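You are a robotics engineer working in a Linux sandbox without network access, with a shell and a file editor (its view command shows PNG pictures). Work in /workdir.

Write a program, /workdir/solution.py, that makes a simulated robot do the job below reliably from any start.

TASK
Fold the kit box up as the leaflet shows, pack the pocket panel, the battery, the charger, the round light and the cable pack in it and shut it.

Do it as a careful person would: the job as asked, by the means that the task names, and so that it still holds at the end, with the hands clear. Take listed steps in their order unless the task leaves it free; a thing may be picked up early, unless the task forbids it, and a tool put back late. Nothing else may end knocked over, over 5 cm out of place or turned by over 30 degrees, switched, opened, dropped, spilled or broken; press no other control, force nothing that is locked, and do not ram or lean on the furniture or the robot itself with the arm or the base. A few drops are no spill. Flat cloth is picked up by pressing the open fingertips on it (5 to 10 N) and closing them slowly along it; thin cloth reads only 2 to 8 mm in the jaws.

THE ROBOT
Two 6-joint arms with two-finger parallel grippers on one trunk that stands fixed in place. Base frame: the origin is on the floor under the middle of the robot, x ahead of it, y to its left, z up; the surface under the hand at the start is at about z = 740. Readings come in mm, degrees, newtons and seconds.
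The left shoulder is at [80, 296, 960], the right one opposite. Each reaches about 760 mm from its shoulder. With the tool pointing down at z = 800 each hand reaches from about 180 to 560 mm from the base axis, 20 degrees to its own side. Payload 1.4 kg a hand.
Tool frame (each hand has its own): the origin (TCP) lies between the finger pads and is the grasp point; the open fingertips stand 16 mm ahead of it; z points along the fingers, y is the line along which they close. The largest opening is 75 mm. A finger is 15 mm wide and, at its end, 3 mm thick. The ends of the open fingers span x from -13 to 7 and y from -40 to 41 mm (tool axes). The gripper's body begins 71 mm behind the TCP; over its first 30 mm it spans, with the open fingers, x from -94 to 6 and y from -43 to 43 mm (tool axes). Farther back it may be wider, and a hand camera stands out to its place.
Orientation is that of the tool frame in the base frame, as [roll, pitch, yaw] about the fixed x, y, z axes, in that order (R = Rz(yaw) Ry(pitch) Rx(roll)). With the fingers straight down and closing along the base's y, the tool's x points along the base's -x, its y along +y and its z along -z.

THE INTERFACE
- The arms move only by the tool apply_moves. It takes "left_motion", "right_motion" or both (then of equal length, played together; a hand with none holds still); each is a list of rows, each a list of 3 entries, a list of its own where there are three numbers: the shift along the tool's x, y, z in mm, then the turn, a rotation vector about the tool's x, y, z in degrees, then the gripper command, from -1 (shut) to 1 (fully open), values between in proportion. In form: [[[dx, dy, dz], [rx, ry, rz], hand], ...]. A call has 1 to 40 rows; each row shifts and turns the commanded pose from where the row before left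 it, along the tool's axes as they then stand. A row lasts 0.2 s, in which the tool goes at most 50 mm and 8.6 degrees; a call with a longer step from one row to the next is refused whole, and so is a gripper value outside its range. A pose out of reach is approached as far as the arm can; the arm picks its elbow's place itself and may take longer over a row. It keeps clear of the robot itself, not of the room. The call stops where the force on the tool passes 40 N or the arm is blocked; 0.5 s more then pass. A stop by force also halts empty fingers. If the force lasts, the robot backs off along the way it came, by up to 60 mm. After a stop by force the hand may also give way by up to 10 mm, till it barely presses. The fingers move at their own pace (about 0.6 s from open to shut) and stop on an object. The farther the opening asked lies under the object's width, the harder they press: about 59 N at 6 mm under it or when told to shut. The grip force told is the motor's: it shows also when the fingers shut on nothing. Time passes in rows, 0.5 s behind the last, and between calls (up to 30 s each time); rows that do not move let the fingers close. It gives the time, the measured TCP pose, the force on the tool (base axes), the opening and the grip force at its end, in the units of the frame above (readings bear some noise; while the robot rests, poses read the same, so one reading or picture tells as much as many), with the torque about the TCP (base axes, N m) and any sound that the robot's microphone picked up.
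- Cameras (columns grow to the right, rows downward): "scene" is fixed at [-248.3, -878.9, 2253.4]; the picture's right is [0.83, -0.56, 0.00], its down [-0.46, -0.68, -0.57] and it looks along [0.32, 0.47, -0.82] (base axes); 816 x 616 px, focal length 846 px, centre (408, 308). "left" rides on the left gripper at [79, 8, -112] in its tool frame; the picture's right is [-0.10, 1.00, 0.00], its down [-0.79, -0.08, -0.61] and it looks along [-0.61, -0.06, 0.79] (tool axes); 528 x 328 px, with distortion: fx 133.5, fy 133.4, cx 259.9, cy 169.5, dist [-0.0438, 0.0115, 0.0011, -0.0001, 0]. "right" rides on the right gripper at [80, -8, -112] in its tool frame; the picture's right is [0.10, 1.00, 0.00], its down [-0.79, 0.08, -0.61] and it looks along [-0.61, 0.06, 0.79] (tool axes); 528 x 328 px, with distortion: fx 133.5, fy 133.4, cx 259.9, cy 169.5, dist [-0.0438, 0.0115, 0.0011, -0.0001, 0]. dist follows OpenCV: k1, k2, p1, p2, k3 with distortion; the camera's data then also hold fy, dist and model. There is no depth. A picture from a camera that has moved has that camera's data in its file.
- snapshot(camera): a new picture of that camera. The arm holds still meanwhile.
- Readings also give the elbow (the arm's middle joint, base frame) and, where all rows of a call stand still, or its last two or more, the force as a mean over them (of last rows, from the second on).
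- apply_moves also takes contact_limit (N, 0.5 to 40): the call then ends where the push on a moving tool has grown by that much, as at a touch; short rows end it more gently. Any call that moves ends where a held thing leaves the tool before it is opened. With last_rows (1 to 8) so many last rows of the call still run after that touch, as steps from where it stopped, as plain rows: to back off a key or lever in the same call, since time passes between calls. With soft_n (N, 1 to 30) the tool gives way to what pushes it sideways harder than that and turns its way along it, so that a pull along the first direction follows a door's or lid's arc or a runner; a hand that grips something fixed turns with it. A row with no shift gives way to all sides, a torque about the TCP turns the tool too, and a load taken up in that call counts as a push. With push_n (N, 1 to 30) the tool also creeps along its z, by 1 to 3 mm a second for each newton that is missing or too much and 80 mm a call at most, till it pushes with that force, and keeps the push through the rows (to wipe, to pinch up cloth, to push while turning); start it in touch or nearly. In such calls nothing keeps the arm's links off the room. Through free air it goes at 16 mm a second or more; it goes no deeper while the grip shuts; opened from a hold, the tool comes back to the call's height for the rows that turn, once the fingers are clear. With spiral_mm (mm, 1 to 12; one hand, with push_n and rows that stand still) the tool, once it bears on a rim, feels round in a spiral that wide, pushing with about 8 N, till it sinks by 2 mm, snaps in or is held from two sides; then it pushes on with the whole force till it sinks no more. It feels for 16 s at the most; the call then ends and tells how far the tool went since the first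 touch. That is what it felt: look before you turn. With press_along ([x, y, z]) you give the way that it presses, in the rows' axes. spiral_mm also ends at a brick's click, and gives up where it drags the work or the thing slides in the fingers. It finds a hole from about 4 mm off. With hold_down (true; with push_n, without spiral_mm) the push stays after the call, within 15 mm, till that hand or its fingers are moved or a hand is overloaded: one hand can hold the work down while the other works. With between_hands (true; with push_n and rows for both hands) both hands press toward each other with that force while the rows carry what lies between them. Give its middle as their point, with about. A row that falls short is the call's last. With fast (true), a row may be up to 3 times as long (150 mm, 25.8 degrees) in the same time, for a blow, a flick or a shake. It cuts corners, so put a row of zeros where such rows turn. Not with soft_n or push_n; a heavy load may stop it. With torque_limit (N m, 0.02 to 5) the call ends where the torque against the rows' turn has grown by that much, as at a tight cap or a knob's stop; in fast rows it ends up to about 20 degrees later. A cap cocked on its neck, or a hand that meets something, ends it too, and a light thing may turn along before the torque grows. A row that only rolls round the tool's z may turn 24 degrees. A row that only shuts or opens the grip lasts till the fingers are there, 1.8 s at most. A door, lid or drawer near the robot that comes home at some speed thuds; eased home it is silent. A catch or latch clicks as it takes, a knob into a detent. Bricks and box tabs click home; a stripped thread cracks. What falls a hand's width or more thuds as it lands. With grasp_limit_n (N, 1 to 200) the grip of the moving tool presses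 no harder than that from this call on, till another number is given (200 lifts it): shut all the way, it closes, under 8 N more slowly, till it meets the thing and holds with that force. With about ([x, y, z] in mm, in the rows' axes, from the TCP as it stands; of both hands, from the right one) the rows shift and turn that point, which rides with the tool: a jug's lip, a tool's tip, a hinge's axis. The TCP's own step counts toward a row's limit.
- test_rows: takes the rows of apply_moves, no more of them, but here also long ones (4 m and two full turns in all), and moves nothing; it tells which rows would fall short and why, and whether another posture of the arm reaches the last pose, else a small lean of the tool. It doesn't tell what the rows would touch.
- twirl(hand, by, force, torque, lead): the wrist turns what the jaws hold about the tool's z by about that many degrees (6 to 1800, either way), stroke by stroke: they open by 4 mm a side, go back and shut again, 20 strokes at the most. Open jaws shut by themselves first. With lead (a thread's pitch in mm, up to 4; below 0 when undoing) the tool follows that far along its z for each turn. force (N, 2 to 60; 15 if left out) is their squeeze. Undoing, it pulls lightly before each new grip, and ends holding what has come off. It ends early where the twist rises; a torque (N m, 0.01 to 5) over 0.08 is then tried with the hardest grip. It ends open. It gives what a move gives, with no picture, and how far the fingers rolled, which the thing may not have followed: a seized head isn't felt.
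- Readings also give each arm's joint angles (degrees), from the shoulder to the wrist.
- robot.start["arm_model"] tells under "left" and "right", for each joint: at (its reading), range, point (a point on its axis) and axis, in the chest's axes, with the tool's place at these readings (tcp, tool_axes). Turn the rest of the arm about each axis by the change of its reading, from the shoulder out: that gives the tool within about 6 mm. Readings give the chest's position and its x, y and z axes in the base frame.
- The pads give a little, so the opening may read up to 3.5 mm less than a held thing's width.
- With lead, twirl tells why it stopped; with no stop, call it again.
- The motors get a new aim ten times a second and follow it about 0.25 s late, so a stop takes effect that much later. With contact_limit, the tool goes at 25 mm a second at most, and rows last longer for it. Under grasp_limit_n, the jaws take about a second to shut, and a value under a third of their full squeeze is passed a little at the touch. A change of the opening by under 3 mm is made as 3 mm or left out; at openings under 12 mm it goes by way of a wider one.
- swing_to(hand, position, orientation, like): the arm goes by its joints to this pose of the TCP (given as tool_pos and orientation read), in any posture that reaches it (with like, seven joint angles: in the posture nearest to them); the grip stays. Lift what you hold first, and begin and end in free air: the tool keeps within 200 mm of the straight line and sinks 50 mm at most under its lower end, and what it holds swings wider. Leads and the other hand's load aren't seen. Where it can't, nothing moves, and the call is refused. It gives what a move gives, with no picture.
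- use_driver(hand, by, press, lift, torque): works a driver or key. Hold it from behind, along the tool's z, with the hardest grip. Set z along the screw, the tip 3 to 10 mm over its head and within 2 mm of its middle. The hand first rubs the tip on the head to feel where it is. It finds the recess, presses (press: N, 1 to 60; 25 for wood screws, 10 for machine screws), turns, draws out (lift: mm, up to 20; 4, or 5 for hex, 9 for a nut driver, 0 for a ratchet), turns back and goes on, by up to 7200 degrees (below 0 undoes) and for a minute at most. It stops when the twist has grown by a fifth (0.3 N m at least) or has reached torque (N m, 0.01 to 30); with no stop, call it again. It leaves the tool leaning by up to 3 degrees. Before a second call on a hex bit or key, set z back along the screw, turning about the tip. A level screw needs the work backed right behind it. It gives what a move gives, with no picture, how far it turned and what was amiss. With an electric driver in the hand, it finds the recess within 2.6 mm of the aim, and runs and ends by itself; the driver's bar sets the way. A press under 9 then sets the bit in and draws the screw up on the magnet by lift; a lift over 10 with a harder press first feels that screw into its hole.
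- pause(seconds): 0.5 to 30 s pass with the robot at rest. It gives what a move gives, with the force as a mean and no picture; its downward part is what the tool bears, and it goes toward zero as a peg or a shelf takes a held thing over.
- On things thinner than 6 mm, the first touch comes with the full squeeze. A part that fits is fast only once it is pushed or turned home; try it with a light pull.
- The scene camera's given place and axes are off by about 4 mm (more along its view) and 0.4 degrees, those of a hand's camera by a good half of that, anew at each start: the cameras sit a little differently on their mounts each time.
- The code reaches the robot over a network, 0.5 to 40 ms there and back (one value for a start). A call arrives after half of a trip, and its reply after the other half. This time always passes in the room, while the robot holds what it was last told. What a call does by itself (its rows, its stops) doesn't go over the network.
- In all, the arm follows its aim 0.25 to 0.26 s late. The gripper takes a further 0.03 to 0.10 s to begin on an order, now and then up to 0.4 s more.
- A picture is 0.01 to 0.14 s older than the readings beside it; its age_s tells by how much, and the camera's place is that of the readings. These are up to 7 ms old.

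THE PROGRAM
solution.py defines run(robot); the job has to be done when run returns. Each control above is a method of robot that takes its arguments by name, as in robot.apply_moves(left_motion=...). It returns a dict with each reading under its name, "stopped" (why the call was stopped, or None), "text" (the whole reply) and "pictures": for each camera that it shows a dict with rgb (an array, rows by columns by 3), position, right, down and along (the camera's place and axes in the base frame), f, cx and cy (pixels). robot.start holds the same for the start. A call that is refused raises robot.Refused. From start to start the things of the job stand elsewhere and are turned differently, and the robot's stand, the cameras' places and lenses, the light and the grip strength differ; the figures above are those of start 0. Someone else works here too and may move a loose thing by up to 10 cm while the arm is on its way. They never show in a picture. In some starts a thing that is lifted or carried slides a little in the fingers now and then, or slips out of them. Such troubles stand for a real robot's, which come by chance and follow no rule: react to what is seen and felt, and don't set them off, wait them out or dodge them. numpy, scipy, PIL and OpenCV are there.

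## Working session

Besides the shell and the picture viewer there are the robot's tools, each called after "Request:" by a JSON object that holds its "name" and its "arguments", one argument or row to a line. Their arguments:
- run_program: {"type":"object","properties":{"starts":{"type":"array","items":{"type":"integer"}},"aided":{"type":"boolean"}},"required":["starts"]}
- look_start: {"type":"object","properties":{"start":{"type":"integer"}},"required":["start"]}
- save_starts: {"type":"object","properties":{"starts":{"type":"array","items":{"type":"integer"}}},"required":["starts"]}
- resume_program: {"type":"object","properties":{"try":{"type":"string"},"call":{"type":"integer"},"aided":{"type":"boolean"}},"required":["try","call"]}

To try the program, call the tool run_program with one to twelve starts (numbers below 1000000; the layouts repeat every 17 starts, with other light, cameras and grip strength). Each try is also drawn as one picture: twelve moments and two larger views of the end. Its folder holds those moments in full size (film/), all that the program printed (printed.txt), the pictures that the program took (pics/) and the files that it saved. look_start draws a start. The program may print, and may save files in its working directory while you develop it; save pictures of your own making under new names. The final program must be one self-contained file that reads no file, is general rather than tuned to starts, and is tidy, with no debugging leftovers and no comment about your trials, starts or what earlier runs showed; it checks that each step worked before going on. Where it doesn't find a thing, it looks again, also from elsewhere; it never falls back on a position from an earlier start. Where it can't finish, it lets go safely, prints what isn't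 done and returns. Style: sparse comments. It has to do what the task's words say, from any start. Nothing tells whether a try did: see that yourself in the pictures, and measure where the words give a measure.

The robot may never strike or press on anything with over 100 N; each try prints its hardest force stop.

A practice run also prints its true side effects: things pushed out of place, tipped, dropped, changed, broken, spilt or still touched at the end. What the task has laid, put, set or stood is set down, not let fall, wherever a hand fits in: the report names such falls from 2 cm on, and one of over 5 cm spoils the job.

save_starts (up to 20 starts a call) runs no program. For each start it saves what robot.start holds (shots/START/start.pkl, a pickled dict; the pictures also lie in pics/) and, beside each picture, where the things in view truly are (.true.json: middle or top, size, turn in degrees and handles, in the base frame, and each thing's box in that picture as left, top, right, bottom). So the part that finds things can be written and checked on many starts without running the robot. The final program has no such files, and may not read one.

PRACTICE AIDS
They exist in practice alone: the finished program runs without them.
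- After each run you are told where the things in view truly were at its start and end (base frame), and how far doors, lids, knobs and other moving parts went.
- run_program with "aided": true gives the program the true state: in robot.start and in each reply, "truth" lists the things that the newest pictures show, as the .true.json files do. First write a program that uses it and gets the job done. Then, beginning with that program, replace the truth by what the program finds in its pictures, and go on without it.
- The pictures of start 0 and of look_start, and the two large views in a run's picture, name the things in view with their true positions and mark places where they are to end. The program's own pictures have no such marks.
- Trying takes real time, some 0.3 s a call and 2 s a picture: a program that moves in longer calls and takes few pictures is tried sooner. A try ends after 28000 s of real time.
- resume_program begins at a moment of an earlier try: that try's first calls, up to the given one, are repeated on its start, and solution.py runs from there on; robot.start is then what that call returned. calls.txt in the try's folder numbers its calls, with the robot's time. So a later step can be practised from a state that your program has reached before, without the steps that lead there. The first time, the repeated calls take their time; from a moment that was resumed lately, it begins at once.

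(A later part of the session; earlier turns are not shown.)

View /workdir/tmp/drop.png

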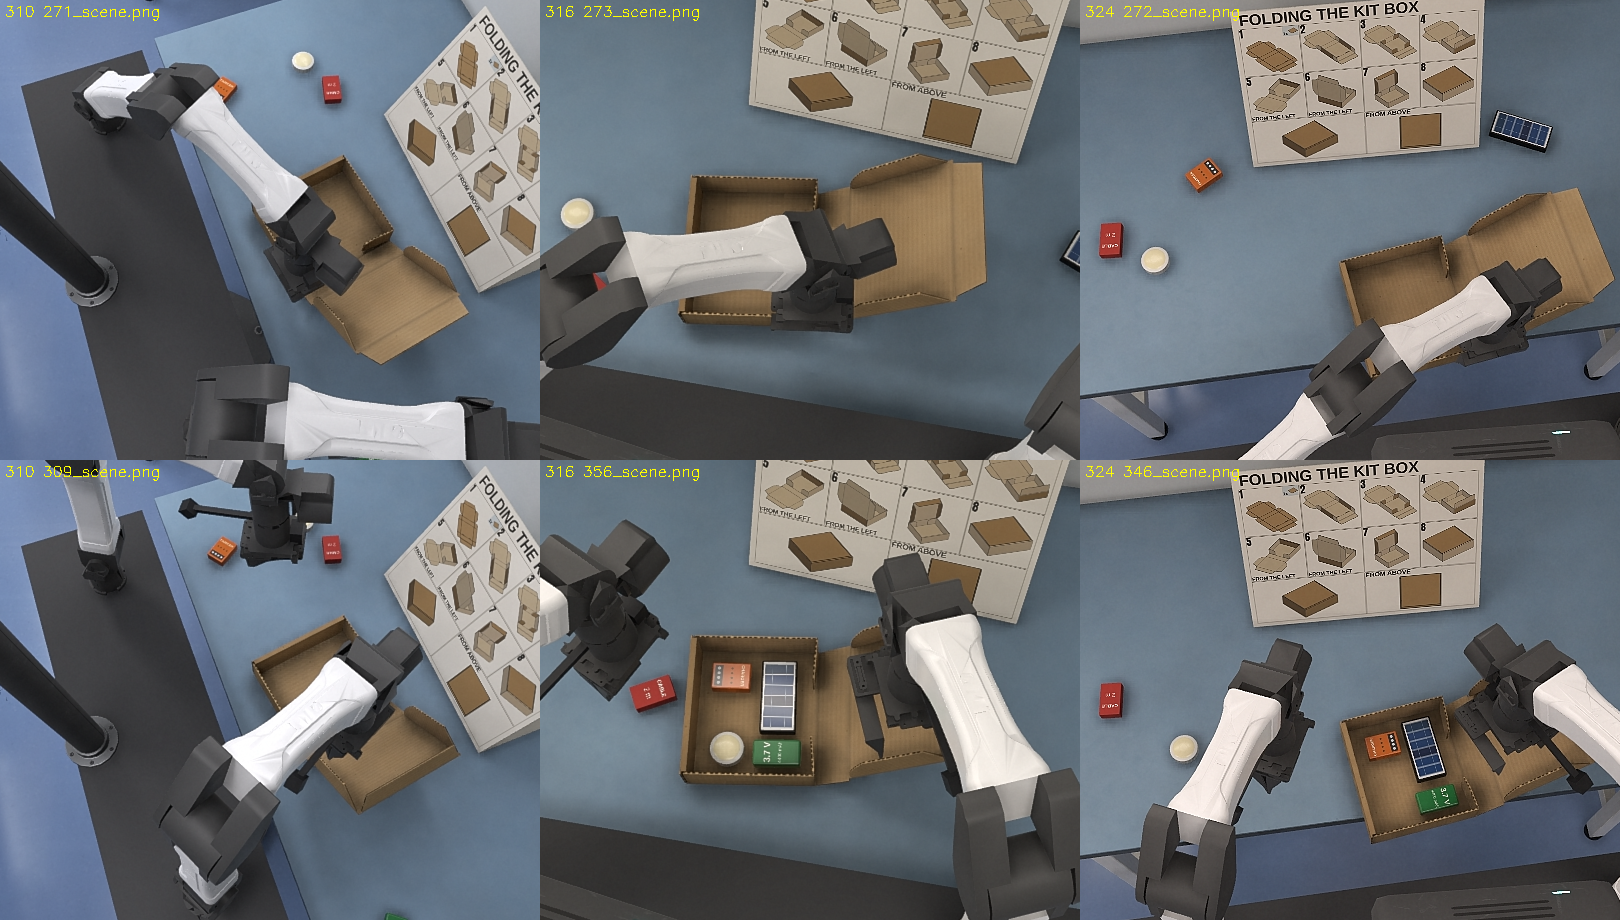

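```bash
cd /workdir && cmp solution.py tmp/solution_108.py && cat > solution.py <<'E'
def run(robot):
    s = robot.start
    print('stopped:', s.get('stopped'), '| heard:', s.get('heard'))
    for h in ('left', 'right'):
        print(h, s[h + '_tool_pos'], 'F', s[h + '_ft_force'], 'w', s[h + '_grip_width'])
E
```

```text
(no output)
```

Request:
{"name": "resume_program", "arguments": {
  "try": "108_start316",
  "call": 306
}}

```text
start 316: the program ran to its end; ended at 798 s after 0 calls; force stops 0; side effects: none; picture: runs/109_start316/film.png
truly, at the start (base frame, mm): kit box middle [369.0, -11.0, 741.0], turned -167.0 degrees; pocket panel middle [444.0, -465.0, 748.0], turned 156.0 degrees; kit box inside top [369.0, -13.0, 743.0], turned -167.0 degrees; battery middle [269.0, -525.0, 749.0], turned 149.0 degrees; charger middle [210.0, 394.0, 749.0], turned 18.0 degrees; round light middle [394.0, 300.0, 749.0], turned -176.0 degrees; cable pack middle [274.0, 253.0, 749.0], turned -124.0 degrees; kit box wall top middle [335.0, 133.0, 741.0], turned to -0.0 degrees (shut 90.0, open 0.0); kit box front wall middle [342.0, 104.0, 741.0], turned to -0.0 degrees (shut 90.0, open 0.0); kit box inner wall middle [328.0, 161.0, 741.0], turned to -0.0 degrees (shut 90.0, open 0.0); kit box right front ear middle [217.0, 73.0, 741.0], turned to -0.0 degrees (shut 90.0, open 0.0); kit box left front ear middle [466.0, 132.0, 741.0], turned to -0.0 degrees (shut 90.0, open 0.0); kit box right side middle [244.0, -41.0, 741.0], turned to 0.0 degrees (shut 90.0, open 0.0); kit box lid flap middle [448.0, -342.0, 741.0], turned to 0.0 degrees (shut 90.0, open 0.0); kit box left side middle [494.0, 18.0, 741.0], turned to 0.0 degrees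 (shut 90.0, open 0.0); kit box right lid wing middle [309.0, -267.0, 741.0], turned to 0.0 degrees (shut 90.0, open 0.0)
truly, at the end (base frame, mm): kit box middle [376.0, 32.0, 741.0], turned -172.0 degrees; pocket panel middle [407.0, 2.0, 751.0], turned -81.0 degrees; kit box inside top [376.0, 30.0, 743.0], turned -172.0 degrees; battery middle [322.0, -12.0, 752.0], turned 9.0 degrees; charger middle [425.0, 76.0, 752.0], turned -172.0 degrees; round light middle [318.0, 60.0, 752.0], turned -134.0 degrees; cable pack middle [383.0, 184.0, 749.0], turned -150.0 degrees; kit box wall top middle [363.0, 119.0, 794.0], turned to 92.6 degrees (shut 90.0, open 0.0); kit box front wall middle [363.0, 123.0, 768.0], turned to 89.5 degrees (shut 90.0, open 0.0); kit box inner wall middle [364.0, 116.0, 768.0], turned to 86.7 degrees (shut 90.0, open 0.0); kit box left front ear middle [435.0, 130.0, 768.0], turned to 89.6 degrees (shut 90.0, open 0.0); kit box right front ear middle [292.0, 109.0, 768.0], turned to 89.6 degrees (shut 90.0, open 0.0); kit box left side middle [477.0, 47.0, 768.0], turned to 89.8 degrees (shut 90.0, open 0.0); kit box right side middle [276.0, 17.0, 768.0], turned to 90.1 degrees (shut 90.0, open 0.0); kit box left back ear middle [460.0, -43.0, 768.0], turned to 93.6 degrees (shut 90.0, open 0.0); kit box lid flap middle [415.0, -231.0, 898.0], turned to 68.0 degrees (shut 90.0, open 0.0)
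truly, parts that move: kit box wall top turns from 90 (shut) to 0 (open) degrees: -0 at the start, -0.2 to 97.9 on the way, 92.6 at the end; kit box front wall turns from 90 (shut) to 0 (open) degrees: -0 at the start, -2.5 to 90.5 on the way, 89.5 at the end; kit box inner wall turns from 90 (shut) to 0 (open) degrees: -0 at the start, -0 to 109.6 on the way, 86.7 at the end; kit box right front ear turns from 90 (shut) to 0 (open) degrees: -0 at the start, -41.2 to 149.4 on the way, 89.6 at the end; kit box left front ear turns from 90 (shut) to 0 (open) degrees: -0 at the start, -52.8 to 149.5 on the way, 89.6 at the end; kit box right side turns from 90 (shut) to 0 (open) degrees: 0 at the start, 0 to 150 on the way, 90.1 at the end; kit box lid flap turns from 90 (shut) to 0 (open) degrees: 0 at the start, -17.1 to 115.9 on the way, 68 at the end; kit box left side turns from 90 (shut) to 0 (open) degrees: 0 at the start, 0 to 153.1 on the way, 89.8 at the end
stopped: stopped in row 12 (left hand): the held thing left the tool; the commanded pose is now the measured one | heard: None
left [384.2, 145.8, 837.9] F [2.5, -2.1, 0.2] w 10.9
right [306.7, -415.1, 950.9] F [-0.4, 0.0, -0.5] w 74.8
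```

Request:
{"name": "resume_program", "arguments": {
  "try": "108_start310",
  "call": 262
}}

```text
start 310: the program ran to its end; ended at 757 s after 0 calls; force stops 0; side effects: none; picture: runs/110_start310/film.png
truly, at the start (base frame, mm): kit box middle [428.0, -20.0, 741.0], turned -172.0 degrees; pocket panel middle [430.0, -478.0, 748.0], turned -140.0 degrees; kit box inside top [428.0, -22.0, 743.0], turned -172.0 degrees; battery middle [280.0, -438.0, 749.0], turned -90.0 degrees; charger middle [295.0, 359.0, 749.0], turned -55.0 degrees; round light middle [485.0, 368.0, 749.0], turned 6.0 degrees; cable pack middle [512.0, 265.0, 749.0], turned 176.0 degrees; kit box right back ear middle [318.0, -155.0, 741.0], turned to 0.0 degrees (shut 90.0, open 0.0); kit box right lid wing middle [346.0, -269.0, 741.0], turned to 0.0 degrees (shut 90.0, open 0.0); kit box back wall middle [445.0, -137.0, 741.0], turned to -0.0 degrees (shut 90.0, open 0.0); kit box lid middle [462.0, -249.0, 741.0], turned to 0.0 degrees (shut 90.0, open 0.0); kit box right side middle [301.0, -39.0, 741.0], turned to 0.0 degrees (shut 90.0, open 0.0); kit box right front ear middle [284.0, 77.0, 741.0], turned to -0.0 degrees (shut 90.0, open 0.0); kit box inner wall middle [402.0, 156.0, 741.0], turned to -0.0 degrees (shut 90.0, open 0.0); kit box wall top middle [406.0, 127.0, 741.0], turned to -0.0 degrees (shut 90.0, open 0.0); kit box front wall middle [410.0, 97.0, 741.0], turned to -0.0 degrees (shut 90.0, open 0.0)
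truly, at the end (base frame, mm): kit box middle [377.0, -5.0, 741.0], turned -172.0 degrees; pocket panel middle [410.0, -37.0, 751.0], turned -82.0 degrees; kit box inside top [377.0, -7.0, 743.0], turned -172.0 degrees; battery middle [316.0, -466.0, 749.0], turned -38.0 degrees; charger middle [295.0, 359.0, 749.0], turned -55.0 degrees; round light middle [485.0, 368.0, 749.0], turned 6.0 degrees; cable pack middle [516.0, 279.0, 749.0], turned 164.0 degrees; kit box lid flap middle [414.0, -255.0, 914.0], turned to 64.5 degrees (shut 90.0, open 0.0); kit box right lid wing middle [309.0, -202.0, 851.0], turned to 92.6 degrees (shut 90.0, open 0.0); kit box lid middle [406.0, -199.0, 833.0], turned to 5.6 degrees (shut 90.0, open 0.0); kit box left lid wing middle [499.0, -174.0, 851.0], turned to 92.1 degrees (shut 90.0, open 0.0); kit box wall top middle [364.0, 82.0, 794.0], turned to 90.6 degrees (shut 90.0, open 0.0); kit box front wall middle [363.0, 86.0, 768.0], turned to 89.5 degrees (shut 90.0, open 0.0); kit box inner wall middle [364.0, 79.0, 768.0], turned to 88.6 degrees (shut 90.0, open 0.0); kit box right front ear middle [292.0, 72.0, 768.0], turned to 89.6 degrees (shut 90.0, open 0.0); kit box left front ear middle [435.0, 93.0, 768.0], turned to 89.6 degrees (shut 90.0, open 0.0)
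truly, parts that move: kit box right back ear turns from 90 (shut) to 0 (open) degrees: 0 at the start, -44.4 to 159.7 on the way, 94.7 at the end; kit box right lid wing turns from 90 (shut) to 0 (open) degrees: 0 at the start, 0 to 156 on the way, 92.6 at the end; kit box back wall turns from 90 (shut) to 0 (open) degrees: -0 at the start, -0.4 to 39.3 on the way, 37.7 at the end; kit box lid turns from 90 (shut) to 0 (open) degrees: 0 at the start, -0.2 to 17.8 on the way, 5.6 at the end; kit box right side turns from 90 (shut) to 0 (open) degrees: 0 at the start, 0 to 150.9 on the way, 89.8 at the end; kit box right front ear turns from 90 (shut) to 0 (open) degrees: -0 at the start, -44.5 to 149.9 on the way, 89.6 at the end; kit box inner wall turns from 90 (shut) to 0 (open) degrees: -0 at the start, -0 to 109.9 on the way, 88.6 at the end; kit box wall top turns from 90 (shut) to 0 (open) degrees: -0 at the start, -0.4 to 98.1 on the way, 90.6 at the end
stopped: stopped in row 9 (right hand): the held thing left the tool; the commanded pose is now the measured one | heard: thud
left [307.5, 414.4, 953.5] F [-0.5, -0.6, 0.4] w 0.0
right [295.1, -441.1, 997.8] F [-0.8, -0.4, -1.2] w 11.5
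```

Request:
{"name": "resume_program", "arguments": {
  "try": "108_start324",
  "call": 303
}}

```text
start 324: the program ran to its end; ended at 837 s after 0 calls; force stops 0; side effects: round light was let fall 4 cm into its place; picture: runs/111_start324/film.png
truly, at the start (base frame, mm): kit box middle [459.0, 45.0, 741.0], turned 162.0 degrees; pocket panel middle [685.0, -296.0, 748.0], turned -27.0 degrees; kit box inside top [459.0, 43.0, 743.0], turned 162.0 degrees; battery middle [478.0, -503.0, 749.0], turned 75.0 degrees; charger middle [672.0, 298.0, 749.0], turned 32.0 degrees; round light middle [517.0, 392.0, 749.0], turned 165.0 degrees; cable pack middle [565.0, 468.0, 749.0], turned 86.0 degrees; kit box right front ear middle [375.0, 197.0, 741.0], turned to -0.0 degrees (shut 90.0, open 0.0); kit box right side middle [338.0, 85.0, 741.0], turned to 0.0 degrees (shut 90.0, open 0.0); kit box front wall middle [497.0, 157.0, 741.0], turned to -0.0 degrees (shut 90.0, open 0.0); kit box wall top middle [506.0, 186.0, 741.0], turned to -0.0 degrees (shut 90.0, open 0.0); kit box inner wall middle [515.0, 213.0, 741.0], turned to -0.0 degrees (shut 90.0, open 0.0); kit box lid flap middle [352.0, -278.0, 741.0], turned to 0.0 degrees (shut 90.0, open 0.0); kit box right back ear middle [301.0, -26.0, 741.0], turned to 0.0 degrees (shut 90.0, open 0.0); kit box back wall middle [422.0, -67.0, 741.0], turned to -0.0 degrees (shut 90.0, open 0.0); kit box left front ear middle [618.0, 116.0, 741.0], turned to -0.0 degrees (shut 90.0, open 0.0)
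truly, at the end (base frame, mm): kit box middle [364.0, -32.0, 741.0], turned -173.0 degrees; pocket panel middle [400.0, -64.0, 751.0], turned -83.0 degrees; kit box inside top [364.0, -33.0, 743.0], turned -173.0 degrees; battery middle [308.0, -72.0, 752.0], turned -173.0 degrees; charger middle [415.0, 5.0, 752.0], turned 6.0 degrees; round light middle [457.0, 345.0, 749.0], turned 177.0 degrees; cable pack middle [565.0, 468.0, 749.0], turned 86.0 degrees; kit box lid flap middle [396.0, -290.0, 905.0], turned to 67.0 degrees (shut 90.0, open 0.0); kit box right lid wing middle [292.0, -233.0, 846.0], turned to 92.3 degrees (shut 90.0, open 0.0); kit box lid middle [389.0, -231.0, 828.0], turned to 5.7 degrees (shut 90.0, open 0.0); kit box left front ear middle [425.0, 65.0, 769.0], turned to 89.6 degrees (shut 90.0, open 0.0); kit box wall top middle [353.0, 56.0, 795.0], turned to 84.4 degrees (shut 90.0, open 0.0); kit box front wall middle [352.0, 59.0, 768.0], turned to 89.5 degrees (shut 90.0, open 0.0); kit box inner wall middle [353.0, 52.0, 769.0], turned to 94.7 degrees (shut 90.0, open 0.0); kit box left lid wing middle [483.0, -209.0, 846.0], turned to 92.4 degrees (shut 90.0, open 0.0); kit box right front ear middle [281.0, 47.0, 768.0], turned to 89.6 degrees (shut 90.0, open 0.0)
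truly, parts that move: kit box right front ear turns from 90 (shut) to 0 (open) degrees: -0 at the start, -47.5 to 149.5 on the way, 89.6 at the end; kit box right side turns from 90 (shut) to 0 (open) degrees: 0 at the start, 0 to 151.7 on the way, 89.6 at the end; kit box front wall turns from 90 (shut) to 0 (open) degrees: -0 at the start, -0.3 to 90.5 on the way, 89.5 at the end; kit box wall top turns from 90 (shut) to 0 (open) degrees: -0 at the start, -0.3 to 98 on the way, 84.4 at the end; kit box inner wall turns from 90 (shut) to 0 (open) degrees: -0 at the start, -0 to 108.3 on the way, 94.7 at the end; kit box lid flap turns from 90 (shut) to 0 (open) degrees: 0 at the start, -17 to 114.3 on the way, 67 at the end; kit box right back ear turns from 90 (shut) to 0 (open) degrees: 0 at the start, -47.5 to 159.7 on the way, 94.6 at the end; kit box back wall turns from 90 (shut) to 0 (open) degrees: -0 at the start, -0.3 to 39.3 on the way, 34.7 at the end
stopped: stopped in row 5 (left hand): the held thing left the tool; the commanded pose is now the measured one | heard: None
left [442.2, 322.2, 816.6] F [1.2, -0.3, -0.6] w 1.6
right [307.5, -413.8, 951.1] F [0.8, -0.9, 0.3] w 74.4
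```

```bash
cd /workdir && cp tmp/solution_108.py solution.py && cmp solution.py runs/108_start326/solution.py && echo restored
```

```text
restored
```

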